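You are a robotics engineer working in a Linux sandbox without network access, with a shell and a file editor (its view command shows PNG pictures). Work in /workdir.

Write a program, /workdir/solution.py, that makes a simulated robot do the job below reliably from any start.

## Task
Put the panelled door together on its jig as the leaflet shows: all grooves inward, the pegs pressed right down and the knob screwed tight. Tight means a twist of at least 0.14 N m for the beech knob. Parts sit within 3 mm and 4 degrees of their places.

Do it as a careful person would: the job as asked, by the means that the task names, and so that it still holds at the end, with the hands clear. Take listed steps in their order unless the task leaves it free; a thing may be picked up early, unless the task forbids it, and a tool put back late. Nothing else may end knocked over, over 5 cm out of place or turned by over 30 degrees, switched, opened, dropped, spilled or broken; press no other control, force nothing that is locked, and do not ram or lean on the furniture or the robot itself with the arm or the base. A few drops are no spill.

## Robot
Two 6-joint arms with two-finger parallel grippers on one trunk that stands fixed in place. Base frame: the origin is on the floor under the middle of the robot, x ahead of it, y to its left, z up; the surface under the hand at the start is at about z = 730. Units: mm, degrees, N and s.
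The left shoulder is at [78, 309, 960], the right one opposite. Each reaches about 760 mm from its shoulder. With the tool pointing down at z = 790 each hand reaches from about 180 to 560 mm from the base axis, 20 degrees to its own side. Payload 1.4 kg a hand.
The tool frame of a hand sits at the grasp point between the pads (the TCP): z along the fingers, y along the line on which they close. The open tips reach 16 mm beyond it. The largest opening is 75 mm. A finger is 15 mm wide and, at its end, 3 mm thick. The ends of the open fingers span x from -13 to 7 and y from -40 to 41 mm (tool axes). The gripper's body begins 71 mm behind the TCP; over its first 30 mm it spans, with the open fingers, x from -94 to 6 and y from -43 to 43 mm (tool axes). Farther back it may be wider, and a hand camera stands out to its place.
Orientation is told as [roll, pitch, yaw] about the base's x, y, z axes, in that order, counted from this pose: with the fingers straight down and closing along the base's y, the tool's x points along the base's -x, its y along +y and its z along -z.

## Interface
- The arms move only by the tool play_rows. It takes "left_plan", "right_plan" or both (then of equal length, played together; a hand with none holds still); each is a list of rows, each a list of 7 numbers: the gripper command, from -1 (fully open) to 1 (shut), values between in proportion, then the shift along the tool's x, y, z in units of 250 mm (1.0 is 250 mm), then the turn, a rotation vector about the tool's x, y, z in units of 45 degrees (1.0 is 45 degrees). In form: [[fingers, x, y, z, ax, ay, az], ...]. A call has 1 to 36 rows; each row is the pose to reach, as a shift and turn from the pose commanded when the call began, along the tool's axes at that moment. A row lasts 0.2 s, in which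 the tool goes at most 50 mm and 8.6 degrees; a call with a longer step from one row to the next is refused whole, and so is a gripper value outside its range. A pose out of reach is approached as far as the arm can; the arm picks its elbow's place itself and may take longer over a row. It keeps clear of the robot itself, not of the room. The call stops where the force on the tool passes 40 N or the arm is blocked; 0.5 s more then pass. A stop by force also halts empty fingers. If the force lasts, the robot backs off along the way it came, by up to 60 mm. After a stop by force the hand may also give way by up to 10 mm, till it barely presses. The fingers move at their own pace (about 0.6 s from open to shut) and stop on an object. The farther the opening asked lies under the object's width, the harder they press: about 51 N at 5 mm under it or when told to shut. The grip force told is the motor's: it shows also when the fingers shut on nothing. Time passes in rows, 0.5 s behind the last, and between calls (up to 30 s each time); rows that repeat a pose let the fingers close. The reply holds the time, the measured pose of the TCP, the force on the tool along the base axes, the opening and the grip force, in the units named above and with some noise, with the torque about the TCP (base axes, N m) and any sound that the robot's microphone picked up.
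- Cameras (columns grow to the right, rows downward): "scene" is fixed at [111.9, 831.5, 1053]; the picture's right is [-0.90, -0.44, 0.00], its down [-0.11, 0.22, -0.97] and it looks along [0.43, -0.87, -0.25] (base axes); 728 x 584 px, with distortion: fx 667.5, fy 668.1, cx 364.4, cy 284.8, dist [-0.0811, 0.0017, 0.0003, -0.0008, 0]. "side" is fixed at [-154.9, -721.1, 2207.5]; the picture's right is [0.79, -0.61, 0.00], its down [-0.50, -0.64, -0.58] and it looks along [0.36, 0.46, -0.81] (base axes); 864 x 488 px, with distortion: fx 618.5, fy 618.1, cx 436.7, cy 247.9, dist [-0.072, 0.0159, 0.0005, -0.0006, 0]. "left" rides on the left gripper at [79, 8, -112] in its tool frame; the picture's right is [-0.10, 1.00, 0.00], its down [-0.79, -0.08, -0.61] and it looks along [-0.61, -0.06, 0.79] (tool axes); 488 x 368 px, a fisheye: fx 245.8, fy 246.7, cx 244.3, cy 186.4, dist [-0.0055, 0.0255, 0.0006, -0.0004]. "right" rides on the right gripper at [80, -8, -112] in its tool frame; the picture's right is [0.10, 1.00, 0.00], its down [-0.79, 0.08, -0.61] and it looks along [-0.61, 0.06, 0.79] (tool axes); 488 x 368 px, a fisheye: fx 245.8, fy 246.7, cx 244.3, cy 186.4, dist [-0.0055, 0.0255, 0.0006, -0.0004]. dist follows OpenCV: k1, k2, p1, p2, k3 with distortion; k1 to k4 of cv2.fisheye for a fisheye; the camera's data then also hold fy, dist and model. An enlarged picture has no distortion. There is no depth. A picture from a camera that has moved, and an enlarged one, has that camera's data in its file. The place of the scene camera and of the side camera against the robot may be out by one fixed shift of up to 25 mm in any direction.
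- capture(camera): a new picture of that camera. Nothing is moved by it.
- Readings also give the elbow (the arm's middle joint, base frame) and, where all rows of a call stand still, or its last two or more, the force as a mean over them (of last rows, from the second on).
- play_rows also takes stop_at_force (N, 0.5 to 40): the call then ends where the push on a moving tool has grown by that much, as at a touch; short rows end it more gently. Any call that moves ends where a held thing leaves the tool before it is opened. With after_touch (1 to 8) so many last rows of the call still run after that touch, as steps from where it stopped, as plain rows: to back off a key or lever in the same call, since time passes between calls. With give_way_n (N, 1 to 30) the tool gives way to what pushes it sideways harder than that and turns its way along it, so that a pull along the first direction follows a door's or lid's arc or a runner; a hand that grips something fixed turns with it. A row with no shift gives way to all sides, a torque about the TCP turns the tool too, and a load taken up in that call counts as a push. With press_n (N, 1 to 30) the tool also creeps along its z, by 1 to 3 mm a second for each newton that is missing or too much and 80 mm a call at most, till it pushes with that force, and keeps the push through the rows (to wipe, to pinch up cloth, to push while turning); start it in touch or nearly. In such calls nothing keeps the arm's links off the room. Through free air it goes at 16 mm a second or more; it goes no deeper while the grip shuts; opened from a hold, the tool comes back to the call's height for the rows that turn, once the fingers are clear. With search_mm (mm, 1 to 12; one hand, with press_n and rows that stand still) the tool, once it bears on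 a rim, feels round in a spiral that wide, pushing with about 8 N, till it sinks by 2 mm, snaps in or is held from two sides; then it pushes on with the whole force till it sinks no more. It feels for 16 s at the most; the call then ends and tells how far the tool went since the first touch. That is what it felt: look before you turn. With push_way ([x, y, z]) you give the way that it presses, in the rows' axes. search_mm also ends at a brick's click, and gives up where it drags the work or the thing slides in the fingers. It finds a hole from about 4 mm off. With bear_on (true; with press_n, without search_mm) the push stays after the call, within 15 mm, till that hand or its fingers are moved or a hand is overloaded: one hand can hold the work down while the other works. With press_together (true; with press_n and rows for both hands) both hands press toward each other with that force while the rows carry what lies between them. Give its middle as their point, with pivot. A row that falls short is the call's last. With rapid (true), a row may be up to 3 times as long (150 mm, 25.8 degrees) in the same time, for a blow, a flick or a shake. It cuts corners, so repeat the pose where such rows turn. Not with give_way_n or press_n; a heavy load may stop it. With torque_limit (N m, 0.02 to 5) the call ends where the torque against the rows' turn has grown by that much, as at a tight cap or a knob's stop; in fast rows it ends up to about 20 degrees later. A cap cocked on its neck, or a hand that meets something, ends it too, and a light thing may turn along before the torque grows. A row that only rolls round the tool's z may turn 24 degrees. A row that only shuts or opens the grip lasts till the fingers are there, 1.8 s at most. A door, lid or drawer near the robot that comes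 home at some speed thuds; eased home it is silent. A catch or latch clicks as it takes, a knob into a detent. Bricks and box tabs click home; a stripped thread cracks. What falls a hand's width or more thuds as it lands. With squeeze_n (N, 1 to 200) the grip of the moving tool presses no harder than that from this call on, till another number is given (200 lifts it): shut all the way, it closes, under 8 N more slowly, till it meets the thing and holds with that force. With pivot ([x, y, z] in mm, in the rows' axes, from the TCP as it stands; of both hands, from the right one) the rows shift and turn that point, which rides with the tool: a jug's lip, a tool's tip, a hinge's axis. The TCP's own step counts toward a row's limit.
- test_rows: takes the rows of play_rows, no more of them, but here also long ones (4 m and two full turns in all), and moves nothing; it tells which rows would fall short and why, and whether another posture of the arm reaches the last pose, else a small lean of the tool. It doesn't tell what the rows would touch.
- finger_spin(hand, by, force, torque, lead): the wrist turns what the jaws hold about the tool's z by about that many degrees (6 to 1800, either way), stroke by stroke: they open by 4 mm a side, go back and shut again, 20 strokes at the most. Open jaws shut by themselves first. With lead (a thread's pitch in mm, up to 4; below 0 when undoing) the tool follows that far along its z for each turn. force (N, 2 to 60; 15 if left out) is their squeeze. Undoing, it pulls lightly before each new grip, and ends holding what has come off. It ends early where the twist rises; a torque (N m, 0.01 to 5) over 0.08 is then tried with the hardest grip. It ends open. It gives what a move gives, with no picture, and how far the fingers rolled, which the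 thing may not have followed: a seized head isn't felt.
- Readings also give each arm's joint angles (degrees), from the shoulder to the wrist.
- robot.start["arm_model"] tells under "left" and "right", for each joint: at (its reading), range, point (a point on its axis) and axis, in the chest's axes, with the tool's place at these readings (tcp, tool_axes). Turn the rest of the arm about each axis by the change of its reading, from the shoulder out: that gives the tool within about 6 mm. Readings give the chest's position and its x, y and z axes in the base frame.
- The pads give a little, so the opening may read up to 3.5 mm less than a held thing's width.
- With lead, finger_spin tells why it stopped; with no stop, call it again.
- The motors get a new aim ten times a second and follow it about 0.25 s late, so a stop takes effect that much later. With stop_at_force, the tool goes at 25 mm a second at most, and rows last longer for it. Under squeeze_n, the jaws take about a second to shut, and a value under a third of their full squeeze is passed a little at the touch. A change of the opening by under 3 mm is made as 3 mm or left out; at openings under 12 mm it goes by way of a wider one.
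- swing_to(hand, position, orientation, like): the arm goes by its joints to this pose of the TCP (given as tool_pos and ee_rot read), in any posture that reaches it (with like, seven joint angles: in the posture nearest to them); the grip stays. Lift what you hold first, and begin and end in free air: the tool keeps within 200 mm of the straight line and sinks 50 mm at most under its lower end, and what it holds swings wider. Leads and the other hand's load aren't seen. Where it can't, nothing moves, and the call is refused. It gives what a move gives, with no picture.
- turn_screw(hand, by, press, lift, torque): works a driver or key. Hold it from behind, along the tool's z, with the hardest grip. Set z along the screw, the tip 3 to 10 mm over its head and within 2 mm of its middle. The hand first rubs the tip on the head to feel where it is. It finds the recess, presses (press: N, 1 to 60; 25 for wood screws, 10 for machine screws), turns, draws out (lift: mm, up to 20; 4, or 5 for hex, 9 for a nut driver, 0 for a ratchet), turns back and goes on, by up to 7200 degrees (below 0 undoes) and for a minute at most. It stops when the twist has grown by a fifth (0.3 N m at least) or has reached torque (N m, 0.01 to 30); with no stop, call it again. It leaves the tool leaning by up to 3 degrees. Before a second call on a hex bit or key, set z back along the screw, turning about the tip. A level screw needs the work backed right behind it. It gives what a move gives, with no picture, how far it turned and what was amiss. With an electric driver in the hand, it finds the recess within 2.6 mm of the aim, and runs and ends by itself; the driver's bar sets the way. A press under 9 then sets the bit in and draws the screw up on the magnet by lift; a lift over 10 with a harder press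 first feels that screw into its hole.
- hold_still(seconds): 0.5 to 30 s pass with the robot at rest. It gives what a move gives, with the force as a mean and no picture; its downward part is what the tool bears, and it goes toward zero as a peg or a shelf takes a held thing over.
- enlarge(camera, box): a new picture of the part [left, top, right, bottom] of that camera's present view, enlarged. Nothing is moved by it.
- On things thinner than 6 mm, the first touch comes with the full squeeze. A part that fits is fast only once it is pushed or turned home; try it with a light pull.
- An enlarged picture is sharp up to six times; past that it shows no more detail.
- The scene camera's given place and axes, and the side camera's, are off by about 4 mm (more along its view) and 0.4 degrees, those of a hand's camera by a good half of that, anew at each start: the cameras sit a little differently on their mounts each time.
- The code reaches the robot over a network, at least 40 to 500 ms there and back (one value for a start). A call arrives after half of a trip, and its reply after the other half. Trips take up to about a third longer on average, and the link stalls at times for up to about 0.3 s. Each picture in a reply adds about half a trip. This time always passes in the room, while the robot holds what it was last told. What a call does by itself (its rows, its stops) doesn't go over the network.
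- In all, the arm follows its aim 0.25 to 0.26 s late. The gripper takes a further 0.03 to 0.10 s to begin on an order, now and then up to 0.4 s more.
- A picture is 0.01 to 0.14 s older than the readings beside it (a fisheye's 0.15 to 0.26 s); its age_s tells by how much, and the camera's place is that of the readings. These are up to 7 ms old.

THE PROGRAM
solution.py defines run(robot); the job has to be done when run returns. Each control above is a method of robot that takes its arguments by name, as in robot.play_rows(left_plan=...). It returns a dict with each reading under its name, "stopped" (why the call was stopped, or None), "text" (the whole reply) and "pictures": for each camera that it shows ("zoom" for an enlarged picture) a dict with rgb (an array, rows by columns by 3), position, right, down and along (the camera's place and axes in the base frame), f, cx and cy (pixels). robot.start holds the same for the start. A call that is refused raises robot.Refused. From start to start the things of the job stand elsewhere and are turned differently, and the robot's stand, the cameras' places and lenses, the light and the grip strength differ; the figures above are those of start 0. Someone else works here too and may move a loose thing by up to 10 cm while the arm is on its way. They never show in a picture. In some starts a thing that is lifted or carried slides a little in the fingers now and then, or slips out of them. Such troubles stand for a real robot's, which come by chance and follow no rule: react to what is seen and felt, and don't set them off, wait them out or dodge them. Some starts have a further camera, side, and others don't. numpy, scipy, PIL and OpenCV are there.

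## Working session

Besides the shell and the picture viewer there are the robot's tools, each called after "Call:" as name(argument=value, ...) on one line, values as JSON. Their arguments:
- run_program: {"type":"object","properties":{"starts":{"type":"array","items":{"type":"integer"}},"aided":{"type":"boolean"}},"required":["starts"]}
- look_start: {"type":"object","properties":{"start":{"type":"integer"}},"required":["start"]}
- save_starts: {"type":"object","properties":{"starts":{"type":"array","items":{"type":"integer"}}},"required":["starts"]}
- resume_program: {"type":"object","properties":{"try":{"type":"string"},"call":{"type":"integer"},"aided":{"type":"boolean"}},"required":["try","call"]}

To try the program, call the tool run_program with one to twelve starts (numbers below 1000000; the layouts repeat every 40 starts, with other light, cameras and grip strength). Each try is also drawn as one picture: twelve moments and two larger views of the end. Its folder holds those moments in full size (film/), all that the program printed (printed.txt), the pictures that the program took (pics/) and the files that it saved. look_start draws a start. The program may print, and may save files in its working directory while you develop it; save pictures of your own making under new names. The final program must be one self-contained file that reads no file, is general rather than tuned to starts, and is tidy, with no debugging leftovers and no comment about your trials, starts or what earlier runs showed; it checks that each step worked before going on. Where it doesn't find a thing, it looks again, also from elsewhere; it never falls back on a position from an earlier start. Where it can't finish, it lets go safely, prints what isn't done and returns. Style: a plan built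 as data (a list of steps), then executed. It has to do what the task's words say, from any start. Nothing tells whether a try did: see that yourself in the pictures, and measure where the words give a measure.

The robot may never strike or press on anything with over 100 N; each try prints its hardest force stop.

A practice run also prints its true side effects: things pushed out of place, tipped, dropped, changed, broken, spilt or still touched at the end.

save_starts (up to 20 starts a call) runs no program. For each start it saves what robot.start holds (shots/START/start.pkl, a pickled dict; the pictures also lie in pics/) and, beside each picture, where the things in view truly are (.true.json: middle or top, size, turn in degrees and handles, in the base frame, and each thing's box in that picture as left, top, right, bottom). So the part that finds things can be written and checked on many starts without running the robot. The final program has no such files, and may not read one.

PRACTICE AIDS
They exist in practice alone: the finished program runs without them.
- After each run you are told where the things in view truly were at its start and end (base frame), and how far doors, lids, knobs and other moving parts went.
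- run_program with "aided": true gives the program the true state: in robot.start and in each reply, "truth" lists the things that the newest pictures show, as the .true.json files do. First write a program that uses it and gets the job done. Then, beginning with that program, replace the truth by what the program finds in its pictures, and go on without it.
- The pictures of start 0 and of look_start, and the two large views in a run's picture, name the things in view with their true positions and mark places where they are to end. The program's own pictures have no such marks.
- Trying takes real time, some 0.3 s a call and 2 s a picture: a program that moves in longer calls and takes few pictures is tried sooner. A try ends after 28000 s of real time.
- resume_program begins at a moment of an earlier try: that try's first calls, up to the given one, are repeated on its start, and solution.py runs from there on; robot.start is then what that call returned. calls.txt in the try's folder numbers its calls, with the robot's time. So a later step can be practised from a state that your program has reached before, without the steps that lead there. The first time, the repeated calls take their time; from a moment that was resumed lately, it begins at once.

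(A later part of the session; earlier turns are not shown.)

```bash
cd /workdir; cat dev/src/3_*.py
```

```text
# ------------------------------------------------------------------ pictures

class View:
    """One picture with its lens, and the part of it that the hand's own gripper leaves free."""

    def __init__(self, picture):
        self.rgb = picture["rgb"]
        self.size = np.array(self.rgb.shape[1::-1])
        self.f = np.array([picture["f"], picture.get("fy", picture["f"])])
        self.centre = np.array([picture["cx"], picture["cy"]])
        self.fisheye = picture.get("model") == "fisheye"
        self.dist = np.array(picture.get("dist", [0, 0, 0, 0]), float)
        u, _, v = np.linalg.svd(np.array([picture["right"], picture["down"], picture["along"]], float).T)
        self.given = pose(picture["position"])
        self.given[:3, :3] = u @ v
        self.wood = self.rgb.astype(np.float32) @ np.float32([0.9, 0.3, -0.45])
        self.free = np.ones(self.rgb.shape[:2], np.uint8)
        self.camera, self.contrast = self.given, 20.0

    def bend(self, angle):
        a2, k = angle * angle, self.dist
        return 1 + a2 * (k[0] + a2 * (k[1] + a2 * (k[2] + a2 * k[3])))

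    def project(self, points):
        if self.fisheye:
            r = np.hypot(points[:, 0], points[:, 1]) + 1e-9
            angle = np.arctan2(r, points[:, 2])
            scale = angle * self.bend(angle) / r
        else:
            scale = 1 / np.maximum(points[:, 2], 1.0)
            scale *= 1 + self.dist[0] * np.minimum((points[:, :2] ** 2).sum(1) * scale ** 2, 1.5)
        return points[:, :2] * scale[:, None] * self.f + self.centre

    def rays(self, pixels):
        u = (pixels - self.centre) / self.f
        if not self.fisheye:
            return unit(np.c_[u, np.ones(len(u))])
        angle = r = np.hypot(*u.T) + 1e-9
        for _ in range(5):
            angle = r / self.bend(angle)
        return np.c_[u * (np.sin(angle) / r)[:, None], np.cos(angle)]

    def shows(self, points, margin=4, masked=True):
        """Pixels of points in the camera's frame, and which of them are in sight."""
        px = self.project(points)
        ok = (points[:, 2] > 0.42 * np.linalg.norm(points, axis=1)) & ((px > margin) & (px < self.size - 1 - margin)).all(1)
        if masked:
            ok[ok] = self.free[px[ok, 1].round().astype(int), px[ok, 0].round().astype(int)] > 0
        return px, ok

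    def hide_gripper(self, mount, gap):
        slabs = [np.r_[a, b] for sign in (-1, 1) for c in [finger_corners(gap, sign)] for a, b in zip(c, c[1:])]
        slabs += [np.array(list(itertools.product((-94, 8), (y, y + 23), (-59, -100)))) for y in (-46, -23, 0, 23)]
        for corners in slabs:
            hull = cv2.convexHull(self.project(apply(inv(mount), corners)).clip(-5000, 5000).round().astype(np.int32))
            cv2.fillConvexPoly(self.free, hull, 0)
        self.free = cv2.erode(self.free, np.ones((3, 3), np.uint8), iterations=int(2 + self.f[0] / 130))

    def sample(self, image, pixels):
        p = pixels.astype(np.float32)
        return cv2.remap(image, p[..., 0], p[..., 1], cv2.INTER_CUBIC, borderMode=cv2.BORDER_REPLICATE)

    def edge_profiles(self, pixels, normals, reach):
        """Steps along each normal, and by how many percent the picture gets lighter across each step."""
        steps = np.arange(-reach - 1.25, reach + 1.3, 0.5)
        along = np.c_[normals[:, 1], -normals[:, 0]]
        line = pixels[:, None] + steps[:, None] * normals[:, None]
        level = sum(self.sample(self.wood, line + k * along[:, None]) for k in (-1.3, 0, 1.3)) / 3
        return (steps[3:] + steps[:-3]) / 2, (level[:, 3:] - level[:, :-3]) * 100 / (level.mean(1, keepdims=True).clip(0) + 15)


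def plan_map(views, grid, screens, board=None):
    """The pictures laid on a level grid of points: 1 where it is light, -1 where dark, 0 where unseen.

    Where the board's points are given, light means lighter than the board nearby, which holds in a shadow too.
    """
    total, weight = np.zeros(grid.shape[:2], np.float32), np.full(grid.shape[:2], 1e-9, np.float32)
    for view in views:
        local = apply(inv(view.camera), grid.reshape(-1, 3))
        px, ok = view.shows(local)
        steep = (view.camera[2, 3] - grid[0, 0, 2]) / np.linalg.norm(local, axis=1)
        ok &= steep > (0 if board is None else 0.7)
        ok[ok] = cast(screens, view.camera[:3, 3], unit(local[ok]) @ view.camera[:3, :3].T)[2] < 0
        if ok.sum() > 500:
            seen = ok.reshape(total.shape)
            level = np.maximum(view.sample(view.wood, px.clip(-1e4, 1e4).reshape(*total.shape, 2)), 0) + 5
            if board is None:
                dark, light = np.percentile(level[seen], (8, 95))
                signed = 4 * (level - dark) / max(light - dark, 0.6 * dark) - 2
            else:
                ground = np.where(seen, cv2.blur(level, (3, 3)), np.float32(999)) * board
                signed = (np.log(level / (cv2.morphologyEx(ground, cv2.MORPH_OPEN, np.ones((35, 35))) + 1)) - 0.5) / 0.25 * board
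            w = seen * steep.reshape(total.shape) ** 10
            total += w * signed.clip(-1, 1)
            weight += w
    return total / weight


def level_grid(xs, ys, z, step):
    x, y = np.meshgrid(np.arange(*xs, step), np.arange(*ys, step), indexing="ij")
    return np.dstack([x, y, np.full(x.shape, float(z))])


def footprint(shape, T, grid, grow=0.0):
    """Which grid points lie under the shape at pose T."""
    p = apply(inv(T), grid.reshape(-1, 3))[:, None, :2]
    inside = (p > shape.boxes[:, :2, 0] - grow) & (p < shape.boxes[:, :2, 1] + grow)
    return inside.all(2).any(1).reshape(grid.shape[:2])


def best_match(image, grid, radius, yaws, zones):
    """The score and pose at which a pattern fits the plan map best.

    zones(patch, T) gives, for the pattern at pose T, pairs of a sign (1 for light) and the patch's points in that zone.
    """
    step = grid[1, 0, 0] - grid[0, 0, 0]
    half = step * math.ceil(radius / step)
    patch = level_grid((-half, half + 1), (-half, half + 1), 0, step)
    found = []
    for yaw in yaws:
        pattern = zones(patch, flat(0, 0, yaw))
        kernel = sum(sign * zone / zone.sum() for sign, zone in pattern) / len(pattern)
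        score = cv2.filter2D(image, -1, kernel.astype(np.float32), borderType=cv2.BORDER_CONSTANT)
        i, j = np.unravel_index(score.argmax(), score.shape)
        found.append((score[i, j], flat(*grid[i, j, :2], yaw)))
    return max(found, key=lambda match: match[0])


def board_zones(patch, T):
    """Light table beside the board, dark between its ends, the light stile and fence, the dark work area."""
    x, y, _ = apply(inv(T), patch).transpose(2, 0, 1)
    y = np.abs(y)
    return [(1, (np.abs(x) < 150) & (y > 405) & (y < 445)), (-1, (np.abs(x) < 170) & (y > 330) & (y < 398)),
            (1, (x > 178) & (x < 210) & (y < 400)), (1, (x > 50) & (x < 100) & (y < 170)),
            (-1, (x > -170) & (x < 45) & (y < 170)), (-1, (x > 0) & (x < 45) & (y < 170)),
            (-1, (x > 40) & (x < 170) & (y > 176) & (y < 205))]


def part_zones(shape):
    """A light footprint within a dark rim."""
    return lambda patch, T: [(1, footprint(shape, T, patch)),
                             (-1, footprint(shape, T, patch, 10) & ~footprint(shape, T, patch, 2))]


def box_hits(boxes, origin, ways):
    """For each ray and box the distance to it (inf for a miss) and the axis of the face that is hit."""
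    t = (boxes - origin[:, None]) / np.where(np.abs(ways) < 1e-9, 1e-9, ways)[:, None, :, None]
    near, far = np.minimum(t[..., 0], t[..., 1]), np.maximum(t[..., 0], t[..., 1]).min(2)
    enter = near.max(2)
    return np.where((enter < far) & (enter > 0), enter, np.inf), near.argmax(2)


def cast(things, origin, ways, skip=None):
    """Distance, tone and index of what each ray meets first; beyond the board lies the light table.

    With skip, that thing is left out and the holes count too: this gives the background of its outline.
    """
    depth, tone, which = np.full(len(ways), np.inf), np.full(len(ways), TOP), np.full(len(ways), -1)
    for k, thing in enumerate(things):
        if k == skip:
            continue
        back = inv(thing.pose())
        start, local = apply(back, origin), ways @ back[:3, :3].T
        i = np.nonzero(box_hits(thing.shape.bounds[None], start, local)[0][:, 0] < depth)[0]
        reach, axis = box_hits(thing.shape.boxes, start, local[i])
        box, row = reach.argmin(1), np.arange(len(i))
        nearer = reach[row, box] < depth[i]
        i, box, row = i[nearer], box[nearer], row[nearer]
        depth[i], which[i] = reach[row, box], k
        tone[i] = thing.shape.tones[box, (axis[row, box] == 2).astype(int)]
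        for *middle, radius in thing.shape.holes if skip is not None else ():
            tone[i[np.linalg.norm(start + local[i] * depth[i, None] - middle, axis=1) < radius + 1.5]] = UNSURE
    return depth, tone, which


class Edges:
    """Edge points of one body in one view, with picture normals that point from dark to light.

    Sharp points lie right against the dark; the others have a side face of unknown brightness beside them.
    """

    def __init__(self, view, body, points, normals, sharp):
        self.view, self.body, self.points, self.normals, self.sharp = view, body, points, normals, sharp
        self.found = self.strength = None

    def linearise(self):
        """Pixels, their change along the normals for a twist of the body, and pixels per mm."""
        world = apply(self.body.pose(), self.points)
        local = apply(inv(self.view.camera), world)
        px = self.view.project(local)
        slope = np.stack([((self.view.project(local + 0.01 * axis) - px) * self.normals).sum(1) / 0.01
                          for axis in self.view.camera[:3, :3]], 1)
        return px, np.c_[slope, np.cross(world, slope)], np.linalg.norm(slope, axis=1)

    def search(self, reach):
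        px = self.view.project(apply(inv(self.view.camera) @ self.body.pose(), self.points))
        steps, rise = self.view.edge_profiles(px, self.normals, reach)
        k = (rise * np.exp(-0.4 * (steps / reach) ** 2))[:, 1:-1].argmax(1) + 1
        before, peak, after = (rise[np.arange(len(k)), k + d] for d in (-1, 0, 1))
        offset = 0.25 * (before - after) / np.minimum(before - 2 * peak + after, -1e-6)
        self.found = (px * self.normals).sum(1) + steps[k] + offset.clip(-0.5, 0.5)
        self.strength = np.where(np.abs(offset) < 0.5, peak, 0)


def picture_normals(view, local, ways):
    along = unit(view.project(local + 0.1 * ways) - view.project(local))
    return np.c_[-along[:, 1], along[:, 0]]


def seen_at(view, things, pixels, skip=None):
    return cast(things, view.camera[:3, 3], view.rays(pixels) @ view.camera[:3, :3].T, skip)[:2]


def box_edges(view, things, wanted):
    """The edges of the wanted things where the camera should see a light top against something darker."""
    pieces = []
    for k, thing in enumerate(things):
        if thing in wanted and not thing.shape.round:
            T = inv(view.camera) @ thing.pose()
            local = apply(T, thing.shape.edges)
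            px, ok = view.shows(local)
            normals = picture_normals(view, local[ok], thing.shape.edge_ways[ok] @ T[:3, :3].T)
            pieces.append((np.full(ok.sum(), k), thing.shape.edges[ok], np.linalg.norm(local[ok], axis=1), normals, px[ok]))
    if not pieces:
        return []
    owner, points, distance, normals, px = map(np.concatenate, zip(*pieces))
    (depth0, tone0), (depth1, tone1) = (seen_at(view, things, px + offset * normals) for offset in (-0.04, 0.04))
    on_edge = np.minimum(np.abs(depth0 - distance), np.abs(depth1 - distance)) < 1.2
    dark, light = np.minimum(tone0, tone1), np.maximum(tone0, tone1)
    normals *= np.sign(tone1 - tone0)[:, None]
    i = np.nonzero(on_edge & (dark >= 0) & (dark < TOP) & (light == TOP))[0]
    below, above = (seen_at(view, things, px[i] + offset * normals[i])[1] for offset in (-2.5, 2.5))
    sharp = np.zeros(len(owner), bool)
    sharp[i] = (below == DARK) & (dark[i] == DARK)
    i = i[(above == TOP) & (below != TOP)]
    return [Edges(view, things[k], points[j], normals[j], sharp[j]) for k in np.unique(owner[i]) for j in [i[owner[i] == k]]]


def marked_edges(view, things, body, points, ways, outward, tone, skip=None, masked=True):
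    """Outline points of something of this tone that show against the opposite tone."""
    T = inv(view.camera) @ body.pose()
    local = apply(T, points)
    px, ok = view.shows(local, masked=masked)
    normals = picture_normals(view, local, ways @ T[:3, :3].T)
    normals *= np.sign(((view.project(local + 0.1 * outward @ T[:3, :3].T) - px) * normals).sum(1))[:, None]
    for offset in (0.3, 3.0):
        depth, behind = seen_at(view, things, px + offset * normals, skip)
        ok &= (behind == TOP - tone) & (depth > np.linalg.norm(local, axis=1) - 1.5 * offset - 1)
    return [Edges(view, body, points[ok], normals[ok] * (1 if tone == DARK else -1), ok[ok])] if ok.any() else []


def round_outline(shape, eye):
    """Points, directions and outward normals of the outline of a turned part seen from eye."""
    axis = unit(np.array([0, 0, shape.height / 2]) - eye)
    a = unit(np.cross(axis, (0.6, 0.8, 0.01)))
    rays = shape.skin - eye
    plane = np.c_[rays @ a, rays @ np.cross(axis, a)] / (rays @ axis)[:, None]
    loop = shape.skin[cv2.convexHull((plane * 1000).astype(np.float32), returnPoints=False).ravel()]
    ways = np.roll(loop, -1, 0) - loop
    run = np.r_[0, np.cumsum(np.linalg.norm(ways, axis=1))]
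    at = np.arange(0, run[-1], 2.0)
    k = np.searchsorted(run, at, "right") - 1
    points = loop[k] + unit(ways[k]) * (at - run[k])[:, None]
    outward = unit(np.cross(ways[k], points - eye))
    return points, unit(ways[k]), outward * np.sign((outward * (points - loop.mean(0))).sum(1))[:, None]


def expected_edges(view, things, wanted):
    edges = box_edges(view, things, wanted)
    for k, thing in enumerate(things):
        if thing in wanted and thing.shape.round:
            outline = round_outline(thing.shape, apply(inv(thing.pose()), view.camera[:3, 3]))
            edges += marked_edges(view, things, thing, *outline, thing.shape.tone, skip=k)
        elif thing in wanted and thing.shape.holes:
            points = np.concatenate([ring(r, z, 16, x, y) for x, y, z, r in thing.shape.holes])
            outward = np.tile(ring(1, 0), (len(thing.shape.holes), 1))
            edges += marked_edges(view, things, thing, points, np.cross((0, 0, 1), outward), outward, DARK)
    return edges


def finger_edges(view, things, hand):
    points, ways, outward = [], [], []
    for sign, (line, out) in itertools.product((-1, 1), zip(FINGER_OUTLINES, (-1, 1))):
        ends = np.array(line, float) * (1, sign, 1)
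        points.append(np.linspace(*ends, 8))
        ways.append(np.tile(unit(ends[1] - ends[0]), (8, 1)))
        outward.append(np.tile((0, sign * out, 0), (8, 1)))
    return marked_edges(view, things, hand, *map(np.concatenate, (points, ways, outward)), DARK, masked=False)
```

```bash
cd /workdir; cat dev/src/4_*.py
```

```text
# ------------------------------------------------------------------ what is known of the world

LYING = (1, 1, 0, 0, 0, 1)    # how a thing that lies flat can move
JOINT_TYPICAL = np.array([10, 30, 85, 65, 90, 0], float)
# Spread of each joint's error in degrees: offset, gain, sag, slow drift and play.
JOINT_ERRORS = np.array([[2.2] * 6, [0.5] * 6, [0, 0.6, 0.6, 0.6, 0.3, 0], [0.12] * 6, [0.04, 0.04, 0.04, 0.08, 0.08, 0.1]])


class Frame:
    """A pose that the filter estimates."""

    def __init__(self, T):
        self.T, self.index = T, None

    def pose(self):
        return self.T

    def shift(self, d):
        self.T = self.T @ pose(d[:3], d[3:])


class Thing(Frame):
    """A part or a fixture. While a hand holds it, T is its pose in that hand's tool frame."""

    def __init__(self, kind, T):
        super().__init__(T)
        self.kind, self.shape = kind, SHAPES[kind]
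        self.hand = self.goal = None
        self.fixed = self.lost = False

    def pose(self):
        return self.T if self.hand is None else self.hand.pose() @ self.T

    def jacobian(self, size):
        A = np.zeros((6, size)) if self.hand is None else self.hand.jacobian(size)
        A[:, self.index] += adjoint(self.pose())
        return A


class ArmModel:
    """Where an arm's tool and camera truly are, given its joint readings."""

    def __init__(self, world, side, tool, camera):
        self.world, self.side = world, side
        self.shoulder = pose((60, 300 * side, 960))
        self.given_mount = inv(tool) @ camera
        self.root = world.add(Frame(self.shoulder), [1.2] * 3 + [0.15] * 3)
        self.mount = world.add(Frame(self.given_mount), [2.0] * 3 + [0.25] * 3)
        self.errors, self.index = np.zeros_like(JOINT_ERRORS), None
        world.add(self, JOINT_ERRORS.ravel())
        self.q, self.gap, self.tool = inverse(side, tool), 75.0, None

    def shift(self, d):
        self.errors = self.errors + d.reshape(-1, 6)
        self.tool = None

    def basis(self, q):
        T, points, axes = chain(self.side, q)
        lever = np.cross(apply(T, (-44, 0, -110)) - points, (0, 0, -1))
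        sag = (lever * axes).sum(1) / 300 - (0, 1.2, 0.8, 0, 0, 0)
        return np.array([np.ones(6), (q - JOINT_TYPICAL) / 100, sag, np.ones(6), np.ones(6)])

    def stand(self):
        return self.world.base.T @ self.root.T @ inv(self.shoulder)

    def joint_errors(self, q):
        return (self.errors * self.basis(q)).sum(0)

    def pose_at(self, q):
        return self.stand() @ forward(self.side, q + self.joint_errors(q))

    def pose(self):
        if self.tool is None:
            self.tool = self.pose_at(self.q)
        return self.tool

    def camera(self):
        return self.pose() @ self.mount.T

    def joints_for(self, T):
        """The joint readings at which the tool is truly at T, or None."""
        q = inverse(self.side, inv(self.stand()) @ T)
        return None if q is None else q - self.joint_errors(q - self.errors[0])

    def jacobian(self, size):
        A, stand, basis = np.zeros((6, size)), self.stand(), self.basis(self.q)
        _, points, axes = chain(self.side, self.q + (self.errors * basis).sum(0))
        axes = axes @ stand[:3, :3].T * RAD
        twists = np.c_[np.cross(apply(stand, points), axes), axes].T
        A[:, self.index] = np.tile(twists, len(basis)) * basis.ravel()
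        A[:, self.world.base.index] = adjoint(self.world.base.T)
        A[:, self.root.index] = adjoint(self.world.base.T @ self.root.T)
        return A

    def camera_jacobian(self, size):
        A = self.jacobian(size)
        A[:, self.mount.index] += adjoint(self.camera())
        return A

    def set_reading(self, tool):
        q = inverse(self.side, tool)
        if q is not None:
            travel = np.abs(q - self.q).sum()
            for row, length in ((3, 80.0), (4, 1.0)):
                keep = math.exp(-travel / length)
                self.errors[row] *= keep
                self.world.blur(self.index[6 * row:6 * row + 6], JOINT_ERRORS[row] * math.sqrt(1 - keep ** 2), keep)
            self.q, self.tool = q, None


class World:
    """A Kalman filter over the robot's stand, the arms' errors and the poses of all things."""

    def __init__(self):
        self.blocks, self.things, self.P = [], [], np.zeros((0, 0))
        self.random = np.random.default_rng(0)
        self.base = self.add(Frame(np.eye(4)), [15, 15, 3, 0.05, 0.05, 1.5])
        self.board, self.jig = self.add_thing("board", np.eye(4), 0), self.add_thing("jig", np.eye(4), 0)
        self.board.fixed = self.jig.fixed = True
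        self.base.shape = SHAPES["pedestal"]

    def add(self, item, sigma):
        size, sigma = len(self.P), np.asarray(sigma, float)
        item.index = np.arange(size, size + len(sigma))
        self.P = np.pad(self.P, (0, len(sigma)))
        self.P[item.index, item.index] = sigma ** 2
        self.blocks.append(item)
        return item

    def add_thing(self, kind, T, sigma):
        self.things.append(self.add(Thing(kind, T), np.multiply(sigma, LYING)))
        return self.things[-1]

    def blur(self, index, sigma, keep=1.0):
        self.P[index] *= keep
        self.P[:, index] *= keep
        self.P[index, index] += np.asarray(sigma, float) ** 2

    def put(self, thing, T, sigma, hand=None):
        """Start a thing's estimate afresh at T."""
        thing.hand, thing.lost = hand, False
        thing.T = T if hand is None else inv(hand.pose()) @ T
        self.blur(thing.index, sigma, 0.0)

    def attach(self, thing, hand, turn):
        """From now on the thing rides with this hand; its frame is turned by turn, which leaves its looks the same."""
        size, T = len(self.P), thing.pose() @ turn
        F = np.eye(size)
        F[thing.index] = np.linalg.solve(adjoint(T), thing.jacobian(size) - hand.jacobian(size))
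        thing.hand, thing.T, self.P = hand, inv(hand.pose()) @ T, F @ self.P @ F.T

    def disturb(self, thing, mm):
        """A lying thing may have been pushed by about this much."""
        self.blur(thing.index, np.multiply((mm, mm, 0, 0, 0, min(mm * 100 / thing.shape.length, 2 * mm)), LYING))

    def shift(self, d):
        for item in self.blocks:
            item.shift(d[item.index])

    def rests_at(self, thing, z):
        """Take in that the thing's bottom was felt to be at this height."""
        A, (x, y, now) = thing.jacobian(len(self.P)), thing.pose()[:3, 3]
        row = A[2] + y * A[3] - x * A[4]
        gain = self.P @ row / (row @ self.P @ row + 0.3 ** 2)
        self.shift(gain * (z - now))
        self.P = self.P - np.outer(gain, row @ self.P)

    def known(self):
        return [thing for thing in self.things if not thing.lost]

    def align(self, edges, A, P):
        """Search widely for the twist A x that lays these edges on the picture; give x and what is left of P."""
        lever = np.array([1, 1, 1, 200, 200, 200])[:, None]
        variance, axes = np.linalg.eigh((lever * A) @ P @ (lever * A).T)
        change = P @ (lever * A).T @ axes / np.sqrt(variance.clip(1e-6))    # of x, for one sigma along each axis
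        lines = [e.linearise() for e in edges]
        J = np.concatenate([line[1] for line in lines]) @ A @ change
        width = np.percentile(np.linalg.norm(J, axis=1), 80)
        if width < 0.7:
            return np.zeros(len(P)), P
        reach = round(min(3.5 * width + 2, 45))
        rise = np.concatenate([e.view.edge_profiles(line[0], e.normals, reach)[1] for e, line in zip(edges, lines)])
        rise = (rise / max(np.percentile(rise.max(1), 60), 5)).clip(0, 1) ** 2
        keep = self.random.permutation(len(J))[:350]
        J, rise, best = J[keep], rise[keep], np.zeros((1, 6))
        for jitter in (1.1, 0.5, 0.25, 0.12, 0.06, 0.03):
            blur = max(0.4 * jitter * width, 0.6)
            wide = cv2.dilate(rise, np.ones((1, 2 * int(2 * blur) + 1), np.uint8))
            wide = np.pad(cv2.GaussianBlur(wide, (0, 1), 2 * blur), ((0, 0), (1, 1)))
            trials = np.r_[best, best[np.arange(1500) % len(best)] + jitter * self.random.normal(size=(1500, 6))]
            column = (2 * (trials @ J.T + reach) + 1.5).clip(0, wide.shape[1] - 1).astype(int)
            score = wide[np.arange(len(J)), column].sum(1) * 40 / (len(J) + 20) - 0.25 * (trials ** 2).sum(1)
            best = trials[np.argsort(-score)[:40]]
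        return change @ best[0], P - change @ change.T

    def normal_equations(self, arm, edges, scale):
        """Information and gradient of the robust edge fit."""
        size = len(self.P)
        eye, H, b = arm.camera_jacobian(size), np.zeros((size, size)), np.zeros(size)
        for e in edges:
            px, J, per_mm = e.linearise()
            miss = (px * e.normals).sum(1) - e.found
            noise = np.hypot(0.3, 0.25 * per_mm) * np.where(e.sharp, 1, 2.5)
            weight = (e.strength / e.view.contrast).clip(0, 1) ** 2 / (1 + (miss / (scale * noise)) ** 2) ** 2
            weight /= noise ** 2 * (2 + len(miss) / 25)
            A = e.body.jacobian(size) - eye
            H += A.T @ (J.T @ (J * weight[:, None])) @ A
            b += A.T @ (J.T @ (weight * miss))
        return H, b

    def fit(self, arm, views, offset=(0, 0)):
        """Take in one look of an arm's camera. The search starts offset by so many mm. Gives each thing's agreement."""
        size, things, wide = len(self.P), self.known(), views[0]
        for view in views:
            view.free[:] = 1
            view.hide_gripper(arm.mount.T, arm.gap)

        def gather(view):
            fingers = finger_edges(view, things, arm) if arm.gap > 74 else []
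            return expected_edges(view, things + [self.base], things), fingers

        def advance(step):
            self.shift(step)
            total[:] += step
            for view in views:
                view.camera = arm.camera()

        total, P = np.zeros(size), self.P
        A = arm.camera_jacobian(size)[:2]
        advance(P @ A.T @ np.linalg.solve(A @ P @ A.T, offset))
        edges, fingers = gather(wide)
        groups = [([e for e in edges if e.body.hand is None], self.board)] + [([e], e.body) for e in fingers + edges]
        for group, body in groups:
            if sum(len(e.points) for e in group) >= 8:
                step, P = self.align(group, body.jacobian(size) - arm.camera_jacobian(size), P)
                advance(step)
        H = np.zeros((size, size))
        for used, reach, scales in ((views[:1], 4, (6, 4, 3)), (views, 3, (4, 3, 2.5)), (views, 2, (2.5, 2.5))):
            edges = [e for view in used for e in sum(gather(view), [])]
            for e in edges:
                e.search(round(max(reach, 0.6 * reach * e.view.f[0] / wide.f[0])))
            for view in used:
                view.contrast = max(6, 0.5 * np.percentile(np.concatenate([[0]] + [e.strength for e in edges if e.view is view]), 70))
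            for scale in scales:
                H, b = self.normal_equations(arm, edges, scale)
                advance(self.P @ np.linalg.solve(np.eye(size) + H @ self.P, H @ total - b) - total)
        P = self.P @ np.linalg.inv(np.eye(size) + H @ self.P)
        self.P = (P + P.T) / 2
        self.edges = edges
        return {thing: Agreement([e for e in edges if e.body is thing]) for thing in things}

    def first_fit(self, arm, views):
        """Fit an arm's first look, searching from several offsets. Tells whether the jig was recognised."""
        before, results = self.save(), []
        for offset in itertools.product((0, -30, 30), (0, -40, 40)):
            fits = self.fit(arm, views, offset)
            results.append((sum(fit.hits - 0.5 * fit.count for fit in fits.values()), offset))
            self.restore(before)
        fits = self.fit(arm, views, max(results)[1])
        found = fits[self.jig].count > 30 and fits[self.jig].share > 0.8 and fits[self.board].hits > 35
        if not found:
            self.restore(before)
        return found

    def take_in(self, arm, views):
        """Fit a look; things that don't fit where they were get a wider search, or are given up as lost."""
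        before = self.save()
        fits = self.fit(arm, views)
        doubtful = [t for t, fit in fits.items() if fit.poor and not t.fixed and t.hand is None]
        if doubtful:
            found = {t: self.settle(t, views, t.T, 4) for t in doubtful}
            self.restore(before)
            for thing, (fit, T) in found.items():
                if fit.good and fit.hits > fits[thing].hits:
                    self.put(thing, T, np.multiply(1.5, LYING))
                elif fits[thing].share < 0.3 and fits[thing].count > 40:
                    thing.lost = True
            fits = self.fit(arm, views)
        return fits

    def save(self):
        return self.P.copy(), [dict(vars(item)) for item in self.blocks]

    def restore(self, saved):
        self.P = saved[0].copy()
        for item, fields in zip(self.blocks, saved[1]):
            vars(item).update(fields)

    def settle(self, thing, views, T, sigma):
        """Try a lying thing near pose T in views whose cameras are known; gives the agreement and the pose."""
        trial = Thing(thing.kind, T)
        things = [t for t in self.known() if t is not thing] + [trial]
        for spread in (sigma, 1.0):
            edges = [e for view in views for e in expected_edges(view, things + [self.base], [trial])]
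            if edges:
                prior = np.diag(np.multiply((spread, spread, 0, 0, 0, spread * 100 / max(trial.shape.length, 100)), LYING) ** 2)
                trial.shift(self.align(edges, adjoint(trial.T), prior)[0])
        for e in edges:
            e.search(3)
        return Agreement(edges), trial.T

    def find_board(self, views):
        """A first guess at the board: a dark rectangle on the light table."""
        grid = level_grid((160, 800), (-650, 650), 750, 5)
        _, T = best_match(plan_map(views, grid, [self.base]), grid, 480, range(-20, 21, 2), board_zones)
        self.base.T = inv(moved(T, z=750))

    def find_lost(self, views):
        """Search these views for the things that are lost, the largest first."""
        grid = level_grid((-200, 200), (-430, 430), 15, 2)
        image = plan_map(views, grid, [self.base], footprint(self.board.shape, flat(0, 0), grid, -6))
        for thing in 2 * sorted(self.things, key=lambda t: (t.lost, -t.shape.length * t.shape.width)):
            if thing.lost and thing.kind != "peg":
                yaws = [0] if thing.shape.round else range(0, 180, 5)
                untried, results = np.ones(image.shape, bool), []
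                for _ in range(3):
                    score, T = best_match(image * untried, grid, thing.shape.length / 2 + 20, yaws, part_zones(thing.shape))
                    if score > 0.38:
                        untried &= ~footprint(thing.shape, T, grid)
                        results += [self.settle(thing, views, T @ flat(0, 0, turn), 4) for turn in range(0, thing.shape.period, 180)]
                results = [(fit, T) for fit, T in results if fit.good and fit.sides > 2 + (thing.shape.length < 300)]
                if results:
                    self.put(thing, max(results, key=lambda r: r[0].share)[1], np.multiply(1.5, LYING))
            if not thing.lost and thing is not self.board and thing.hand is None:
                image[footprint(thing.shape, thing.T, grid, 3)] = -0.3


class Agreement:
    """How well a thing's expected edges were found: in all, and on the worst of the sides in sight."""

    def __init__(self, edges):
        hits, side = [np.zeros(0, bool)], [np.zeros(0, int)]
        for e in edges:
            px, J, per_mm = e.linearise()
            near = np.abs((px * e.normals).sum(1) - e.found) < np.where(e.sharp, 0.5, 2.0) + 0.7 * per_mm
            x, y = (J[:, :3] @ e.body.pose()[:3, :2]).T
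            hits.append(near & (e.strength > 0.35 * e.view.contrast))
            side.append(np.where(np.abs(x) > np.abs(y), x > 0, 2 + (y > 0)))
        hits, side = np.concatenate(hits), np.concatenate(side)
        shares = [hits[side == k].mean() for k in range(4) if (side == k).sum() >= 5]
        self.count, self.hits, self.sides = len(hits), hits.sum(), len(shares)
        self.share = self.hits / max(self.count, 1)
        self.worst = min(shares, default=self.share)
        self.good = self.count >= 15 and self.share > 0.7 and self.worst > 0.35
        self.poor = self.count >= 25 and (self.share < 0.6 or self.worst < 0.2)
```

```bash
cd /workdir; cat dev/src/5_*.py dev/src/6_*.py
```

```text
# ------------------------------------------------------------------ moving an arm

# The joints stick by about this many degrees. A fading shake of that size lets them settle on their aim.
STICTION = np.array([0.3, 0.72, -0.6, 0.6, 0.66, 0.52])
SETTLING_BIAS = np.array([-0.05, 0.02, 0.15, -0.05, -0.06, -0.08])
STIFFNESS = np.array([80, 80, 80, 11, 11, 11]) * 1000 * RAD    # N mm per degree
PARKED = (270, 420, 1000)


class Trouble(Exception):
    """A step did not go as planned."""


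def hand_points(gap):
    """Points on the fingers, the gripper's body and the camera, in the tool frame, with a radius each."""
    points = []
    for sign in (-1, 1):
        sections = finger_corners(gap, sign)
        for a, b in zip(sections, sections[1:]):
            for corners in np.linspace(a, b, 2, endpoint=False):
                count = 2 + int((corners[2, 0] - corners[0, 0]) / 14)
                points += [np.linspace(corners[k], corners[k + 2], count) for k in (0, 1)]
    fingers = np.concatenate(points)
    body = np.array(list(itertools.product((-94, -60, -26, 8), (-45, 0, 45), (-60, -100))))
    balls = np.array([(79, 0, -118, 28), (45, 0, -118, 12), (-44, 0, -130, 32), (-44, 0, -180, 38), (-44, 0, -240, 45)])
    return np.r_[fingers, body, balls[:, :3]], np.r_[np.zeros(len(fingers)), np.full(len(body), 3), balls[:, 3]]


def distances(shape, T, points):
    """Signed distance of each point to a shape at pose T."""
    p = apply(inv(T), points)[:, None]
    beyond = np.maximum(shape.boxes[:, :, 0] - p, p - shape.boxes[:, :, 1])
    return (np.linalg.norm(np.maximum(beyond, 0), axis=2) + np.minimum(beyond.max(2), 0)).min(1)


def blend(A, B, count):
    """Poses on the straight way from A (left out) to B."""
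    turn = turn_of(inv(A) @ B)
    out = []
    for s in np.arange(1, count + 1) / count:
        T = A @ pose(turn=turn * s)
        T[:3, 3] = A[:3, 3] + s * (B[:3, 3] - A[:3, 3])
        out.append(T)
    return out


def rows_between(A, B, mm, degrees):
    return max(1, math.ceil(max(np.linalg.norm(A[:3, 3] - B[:3, 3]) / mm, np.linalg.norm(turn_of(inv(A) @ B)) / degrees)))


class Arm(ArmModel):
    """One arm: its moves, its looks and what it may bump into."""

    def __init__(self, robot, world, name):
        start = robot.start
        tool = from_reading(start[name + "_tool_pos"], start[name + "_ee_rot"])
        super().__init__(world, 1 if name == "left" else -1, tool, View(start["pictures"][name]).given)
        self.robot, self.name = robot, name
        self.command, self.grip, self.load, self.reply, self.views = None, -1.0, None, start, []
        self.idle, self.play_of_tip = False, 1.0

    # -- what is possible

    def reach(self, T, margin=2.0):
        """Joint readings for T if the arm can comfortably get there, else None."""
        q = self.joints_for(T)
        if q is not None and q[2] > 31 and (q > JOINT_LIMITS[:, 0] + margin).all() and (q < JOINT_LIMITS[:, 1] - margin).all():
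            return q
        return None

    def stretch(self, T):
        """A cost for how near the arm comes to its limits at T; inf beyond them."""
        q = self.reach(T)
        if q is None:
            return math.inf
        margin = np.minimum(q - JOINT_LIMITS[:, 0], JOINT_LIMITS[:, 1] - q).min()
        return max(0, 55 - q[2]) / 15 + max(0, 10 - margin) / 4 + (q[4] / 90 - 1) ** 2 + (q[5] / 150) ** 2 + self.idle

    def room(self, points, radii, things):
        """The least distance of these balls from the pedestal, the leaflet and the things, given as (shape, pose)."""
        x, y, z = points.T
        leaflet = np.maximum(0.89 * (196 + 0.51 * z - x), np.maximum(np.abs(y) - 400, z - 260))
        least = min((leaflet - radii).min(), (distances(SHAPES["pedestal"], self.world.base.T, points) - radii).min() - 4)
        low = z - radii < 60
        for shape, T in things:
            if low.any() and np.linalg.norm(points[low] - T[:3, 3], axis=1).min() < shape.length + shape.width:
                least = min(least, (distances(shape, T, points[low]) - radii[low]).min())
        return least

    def clearance(self, T, gap, things):
        points, radii = hand_points(gap)
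        return self.room(apply(T, points), radii, things)

    def obstacles(self, *but):
        return [(t.shape, t.T) for t in self.world.known() if t.hand is None and t is not self.world.board and t not in but]

    def carried_points(self):
        points, radii = hand_points(self.gap)
        if self.load is not None:
            points = np.r_[points, apply(self.load.T, self.load.shape.edges[::2])]
        return points, np.pad(radii, (0, len(points) - len(radii)))

    # -- the robot's calls

    def note(self, reply):
        self.reply, self.gap = reply, reply[self.name + "_finger_gap"]
        self.set_reading(from_reading(reply[self.name + "_tool_pos"], reply[self.name + "_ee_rot"]))
        return reply

    def play(self, joints, **options):
        """Run through these joint positions, a row each. After a stop, the aim is no longer known."""
        if self.command is None:
            self.resume()
        poses, last = [], self.command
        for q in joints:
            T = forward(self.side, q if self.load is None else q + self.give(q, np.array([0, 0, self.load.shape.weight])))
            poses += blend(last, T, rows_between(last, T, 45, 8))
            last = T
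        for k in range(0, len(poses), 36):
            steps = [inv(self.command) @ T for T in poses[k:k + 36]]
            self.command = poses[k + len(steps) - 1]
            if self.send([(D[:3, 3], turn_of(D)) for D in steps], **options)["stopped"]:
                self.command = None
                raise Trouble(f"the {self.name} arm was stopped: {self.reply['stopped']}")

    def send(self, steps, **options):
        rows = [[self.grip, *(np.divide(shift, 250).tolist()), *(np.divide(turn, 45).tolist())] for shift, turn in steps]
        return self.note(self.robot.play_rows(**{self.name + "_plan": rows}, **options))

    def resume(self):
        """Make the arm's aim known again, by aiming at where it stands."""
        T = forward(self.side, self.q)
        place, angles = to_reading(T)
        self.note(self.robot.swing_to(hand=self.name, position=place, orientation=angles))
        self.command = T

    def set_gap(self, gap, **options):
        self.grip = float(np.clip(1 - gap / 37.5, -1, 1))
        self.send([(np.zeros(3), np.zeros(3))] * 2, **options)

    # -- moves in the board's frame

    def line(self, A, B, mm):
        return [self.nearest(T) for T in blend(A, B, rows_between(A, B, mm, mm / 2.5))]

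    def inward(self, T):
        return unit((self.world.base.T @ self.shoulder)[:2, 3] - T[:2, 3])

    def nearest(self, T):
        """Joint readings for T, drawn in a little if the arm would be stretched straight there."""
        for back in range(12):
            q = self.joints_for(moved(T, *(back * self.inward(T))))
            if q is not None and q[2] > 19:
                return q
        raise Trouble(f"the {self.name} arm can't reach that far")

    def give(self, q, force):
        """How far beyond q the joints must aim for the fingertips to push with this force."""
        T, points, axes = chain(self.side, q)
        return (np.cross(apply(T, (0, 0, 10)) - points, force @ self.stand()[:3, :3]) * axes).sum(1) / STIFFNESS

    def aim(self, T, force=(0, 0, 0)):
        q = self.nearest(T)
        return q + self.give(q, np.asarray(force, float))

    def holding(self, T):
        """The tool's pose that puts the load at T."""
        return T @ inv(self.load.T)

    def shaken(self, q, rows=10, size=2.4):
        return [q - SETTLING_BIAS + STICTION * a * (-1) ** k for k, a in enumerate(np.linspace(size, 0.7, rows))] + [q - SETTLING_BIAS]

    def trembling(self, joints, size=1.2):
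        return [q - SETTLING_BIAS + STICTION * size * (-1) ** k for k, q in enumerate(joints)] + [joints[-1] - SETTLING_BIAS]

    def follow(self, joints):
        """Run along these joint positions, each joint's aim leading it by what its friction takes."""
        steps = np.diff([self.q, *joints], axis=0)
        aims = [q - SETTLING_BIAS + 0.7 * np.abs(STICTION) * np.tanh(step / 0.1) for q, step in zip(joints, steps)]
        self.play(aims + [aims[-1], joints[-1] - SETTLING_BIAS])

    def slide(self, T, mm=6.0):
        """Go straight to T, so many mm a row."""
        self.follow(self.line(self.pose(), T, mm))

    def tap(self, high, low):
        """Go up to high, and come down to low with every joint moving one way only, so that it lands alike each time."""
        q0, q1 = self.nearest(high) + np.abs(STICTION) * (2, 0, 0, 0, 2, 2), self.nearest(low)
        lead = 0.7 * np.abs(STICTION) * np.tanh((q1 - q0) / 0.15) - SETTLING_BIAS
        self.play([q0] * 3 + [q0 + (q1 - q0) * s + lead for s in (0.25, 0.5, 0.7, 0.87, 1)])

    def settle(self, T, tolerance=1.0, tries=3, lead=()):
        """Come to rest at T. Gives the error that is left, in mm."""
        q, trim = self.nearest(T), np.zeros(6)
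        for _ in range(tries):
            self.play([*lead, *self.shaken(q + trim)])
            error = np.linalg.norm(self.pose()[:3, 3] - T[:3, 3])
            if error < tolerance:
                break
            trim, lead = (trim + 0.7 * (q - self.q)).clip(-1, 1), ()
        return error

    def raised(self, T, height, points):
        """T lifted till the lowest of these points is that high, and drawn in toward the shoulder if it must be."""
        up = moved(T, z=max(0.0, height - apply(T, points)[:, 2].min()))
        return next((U for back in range(0, 60, 4) for U in [moved(up, *(back * self.inward(T)))] if self.reach(U, 0) is not None), None)

    def route(self, T):
        """Joint positions that lead to T: straight up, across by the joints as low as is clear, straight down."""
        here, (points, radii), things = self.pose(), self.carried_points(), self.obstacles()
        best = None
        for height in (16, 34, 50, 75, 110, 150):
            start, end = self.raised(here, height, points), self.raised(T, height, points)
            if start is None or end is None:
                continue
            q0, q1 = self.joints_for(start), self.joints_for(end)
            count = max(rows_between(start, end, 22, 6), math.ceil(np.abs(q1 - q0).max() / 7))
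            across = [q0 + (q1 - q0) * (0.5 - 0.5 * math.cos(s)) for s in np.linspace(0, math.pi, math.ceil(1.25 * count) + 1)]
            placed = [apply(self.pose_at(q), points) for q in across]
            least = [min(self.room(p, radii, things), p[:, 2].min()) for p in placed]
            spare = min(np.subtract(least, np.minimum(11, np.linspace(least[0], least[-1], len(least)) + 3 * (height > 40))))
            spare = min(spare, min(least) - (11 if height < 40 else 0))
            if best is None or spare > best[0]:
                best = spare, self.line(here, start, 10) + across[1:] + self.line(end, T, 8)
            if spare > -3.5 * (height > 40):
                return best[1]
        if best is None or best[0] < -8:
            raise Trouble(f"the {self.name} arm finds no clear way")
        return best[1]

    def travel(self, T):
        self.follow(self.route(T))

    def park(self):
        T = self.world.base.T @ moved(TOOL_DOWN, PARKED[0], PARKED[1] * self.side, PARKED[2])
        if np.linalg.norm(self.pose()[:3, 3] - T[:3, 3]) > 50:
            self.travel(T)

    # -- looking

    def shoot(self, details=()):
        """A picture of the hand's camera, and enlarged ones around these points."""
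        wide = View(self.robot.capture(camera=self.name)["pictures"][self.name])
        self.set_reading(wide.given @ inv(self.given_mount))
        views = [wide]
        for point in details:
            px = wide.project(apply(inv(self.camera()), [point]))[0]
            corner = (px - 100).clip(0, wide.size - 200).round().astype(int).tolist()
            reply = self.robot.enlarge(camera=self.name, box=corner + [c + 200 for c in corner])
            views.append(View(reply["pictures"]["zoom"]))
        return views

    def look(self, *details):
        self.views = self.shoot(details)
        return self.world.take_in(self, self.views)

    def viewpoint(self, point, distance, yaws):
        """The best tool pose from which the camera sees this point clear of the fingers, with its cost."""
        options = []
        for (rank, yaw), pitch, lean in itertools.product(enumerate(yaws), (10, 0, -12, -25), (0, -15, 15)):
            T = flat(0, 0, yaw) @ pose(turn=(0, pitch, 0)) @ pose(turn=(lean, 0, 0)) @ TOOL_DOWN
            T[:3, 3] = point - apply(T, self.mount.T[:3, 3] + distance * unit(np.array([-0.25, 0, 1])))
            q = self.reach(T, 6)
            eye = apply(T, self.mount.T[:3, 3])
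            if q is not None and q[2] > 40 and self.clearance(T, 75, self.obstacles()) > 15:
                hidden = cast([self.world.base], eye, unit(point + ring(25, 0, 4) - eye))[2].max() >= 0
                options.append((rank + abs(pitch - 5) / 8 + abs(lean) / 6 + abs(q[0] - 15) / 25 + 20 * hidden, T))
        return min(options, key=lambda option: option[0], default=(math.inf, None))



# ------------------------------------------------------------------ choosing a grasp

PAD = np.array([1.0, 0.0, 9.0])    # the middle of the pads' contact with a part, in the tool frame
# Things that are held by a round part: its diameter, and the fingertips' height over the thing's bottom.
ROUND_GRIPS = {"peg": (10, 23), "knob": (30, 13), "knob stile": (6, 21.5)}
TILTS = (0, -8, 8, -16, 16, -24, 24, -32, -40)


def lowest_tip(T, gap):
    return min(apply(T, finger_corners(gap, sign).reshape(-1, 3))[:, 2].min() for sign in (-1, 1))


def cheapest(options, size=2):
    """The tuple with the lowest cost at its head."""
    return min(options, key=lambda option: option[0], default=(math.inf,) + (None,) * (size - 1))


class Grasp:
    """One way for an arm to hold a thing: fingers across its width, so far along it, the hand tilted along it."""

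    def __init__(self, arm, thing, flip, offset, tilt):
        self.arm, self.thing, self.offset, self.tilt, self.round = arm, thing, offset, tilt, thing.kind in ROUND_GRIPS
        self.width, self.level = ROUND_GRIPS.get(thing.kind, (thing.shape.width, 3.5))
        self.gap, self.rise = min(75.0, self.width + 20), thing.shape.height + 12 - self.level
        G = flat(offset, 0, flip) @ pose(turn=(0, tilt, 0)) @ TOOL_DOWN @ pose(-PAD)
        self.hold = moved(G, z=self.level - lowest_tip(G, 0))
        self.awkward = (tilt / 14) ** 2 + (0 if self.round else (offset / (0.2 * thing.shape.length)) ** 2)
        self.slip = np.array((0.3, 0.1, 0.6, 0.4, 1.0, 1.0) if self.round else (1.0, 0.1, 0.6, 0.3, 1.5, 0.2))

    @staticmethod
    def options(arms, thing):
        shape = thing.shape
        flips, offsets = range(0, shape.period, 180), [k * shape.length / 10 for k in (0, -1, 1, -2, 2)]
        if thing.kind in ROUND_GRIPS:
            flips, offsets = range(0, shape.period, 15), [0 if shape.round else STUD]
        return [Grasp(arm, thing, *choice) for arm in arms for choice in itertools.product(flips, offsets, TILTS)]

    def tool(self, T, lean=0.0):
        """The tool's pose for the thing at T. A leaning hand reaches farther, and tips the thing as it grips."""
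        if not lean:
            return T @ self.hold
        G = pose((0, 0, 10), (lean, 0, 0)) @ moved(self.hold, z=-10)
        return T @ G @ pose((0, 0, (2 - lowest_tip(G, self.gap - 6)) / G[2, 2]))

    def strain(self, stations, things, gap, lean=0.0):
        """The cost of having the thing at these poses, and those poses, turned as suits best if the thing allows."""
        shape, best = self.thing.shape, (math.inf, None)
        turned = [[T @ flat(0, 0, turn) for T in stations] for turn in range(0, 360, shape.period)]
        for cost, poses in sorted(((max(self.arm.stretch(self.tool(T, lean)) for T in poses), poses) for poses in turned), key=lambda o: o[0]):
            if cost < best[0]:
                room = min(self.arm.clearance(self.tool(T, lean), gap, things) for T in poses)
                best = cheapest([best, (cost + max(0, 7 - room) / 3 if room > 1 else math.inf, poses)])
        return best

    def pick_cost(self, things):
        """The cost of taking the thing where it lies, its pose for that, and the least lean that does it."""
        most = 0 if self.round else 9 if "panel" in self.thing.kind else 19
        for step in (0, 1, -1, 2, -2, 3, -3, 4, -4, 5, -5)[:11 if most else 1]:
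            cost, poses = self.strain([self.thing.T], things, self.gap, most * step / 5)
            if cost < math.inf:
                return self.awkward + cost + (20 + 2 * abs(step) if step else 0), poses[0], most * step / 5
        return math.inf, None, 0

    def work_cost(self, stations, things):
        if self.thing.kind == "knob" and self.tilt:
            return math.inf, None
        cost, poses = self.strain(stations, things, self.width + 5)
        return self.awkward + cost, poses


def free_places(arm, thing, things):
    """Poses on the board where the thing could lie with room around it."""
    outline = thing.shape.edges[::3]
    for x, y in itertools.product(range(-150, 150, 30), range(-330, 331, 55)):
        for yaw in range(0, thing.shape.period, 45):
            points = apply(flat(x, y, yaw), outline)
            if (np.abs(points[:, :2]) < (171, 395)).all() and arm.room(points, np.zeros(len(points)), things) > 14:
                yield flat(x, y, yaw)


def plan_grasp(arms, thing, stations, places=None):
    """The best grasp of the thing on its way to the stations: cost, grasp, and the place for a regrasp or None."""
    things = arms[0].obstacles(thing)
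    grasps = Grasp.options(arms, thing)
    picks = [(g.pick_cost(things)[0], g) for g in grasps]
    works = [(g.work_cost(stations, things)[0], g) for g in grasps]
    best = cheapest([(pick + work, g, None) for (pick, g), (work, _) in zip(picks, works) if pick < 20], 3)
    if best[0] > 9:
        picks, works = ([o for arm in arms for o in sorted((o for o in options if o[1].arm is arm and o[0] < math.inf), key=lambda o: o[0])[:6]]
                        for options in (picks, works))
        for T in free_places(arms[0], thing, things) if places is None else places:
            cost = 7 + (np.linalg.norm(T[:2, 3] - thing.T[:2, 3]) + np.linalg.norm(T[:2, 3] - stations[0][:2, 3])) / 300
            if cost + cheapest(picks)[0] + cheapest(works)[0] < best[0]:
                down, grasp = cheapest([(c + g.strain([T], things, g.gap)[0], g) for c, g in picks if cost + c + cheapest(works)[0] < best[0]])
                up = [c + g.strain([T], things, g.gap)[0] for c, g in works if cost + down + c < best[0]]
                best = cheapest([best, (cost + down + min(up, default=math.inf), grasp, T)])
    return best


def plan_push(arms, thing, y, goal):
    """The best way to push a thing along x to its goal with shut fingers at y: cost, arm, the tool's pose at first touch."""
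    things, (points, _), options = arms[0].obstacles(thing), hand_points(0), []
    way = goal[0, 3] - thing.T[0, 3]
    for arm, yaw, tilt, lean in itertools.product(arms, (-90, 90), TILTS[:7], (0, -10, 10, -20, 20)):
        T = pose(turn=(0, lean, 0)) @ flat(0, 0, yaw) @ pose(turn=(0, tilt, 0)) @ TOOL_DOWN @ pose(-PAD)
        T = moved(T, apply(thing.T, thing.shape.edges)[:, 0].min() - 25, y, 4 - lowest_tip(T, 0))
        cost = (tilt / 14) ** 2 + (lean / 8) ** 2
        if cost < cheapest(options)[0] and arm.reach(moved(T, 25 + way)) is not None:
            for _ in range(4):
                T = moved(T, distances(thing.shape, thing.T, apply(T, points)).min())
            cost += max(arm.stretch(moved(T, x)) for x in (-7, way + 2))
            room = min(arm.clearance(moved(T, x), 0, things) for x in (-7, way))
            options.append((cost + max(0, 7 - room) / 3 if room > 1 else math.inf, arm, T))
    return cheapest(options, 3)
```

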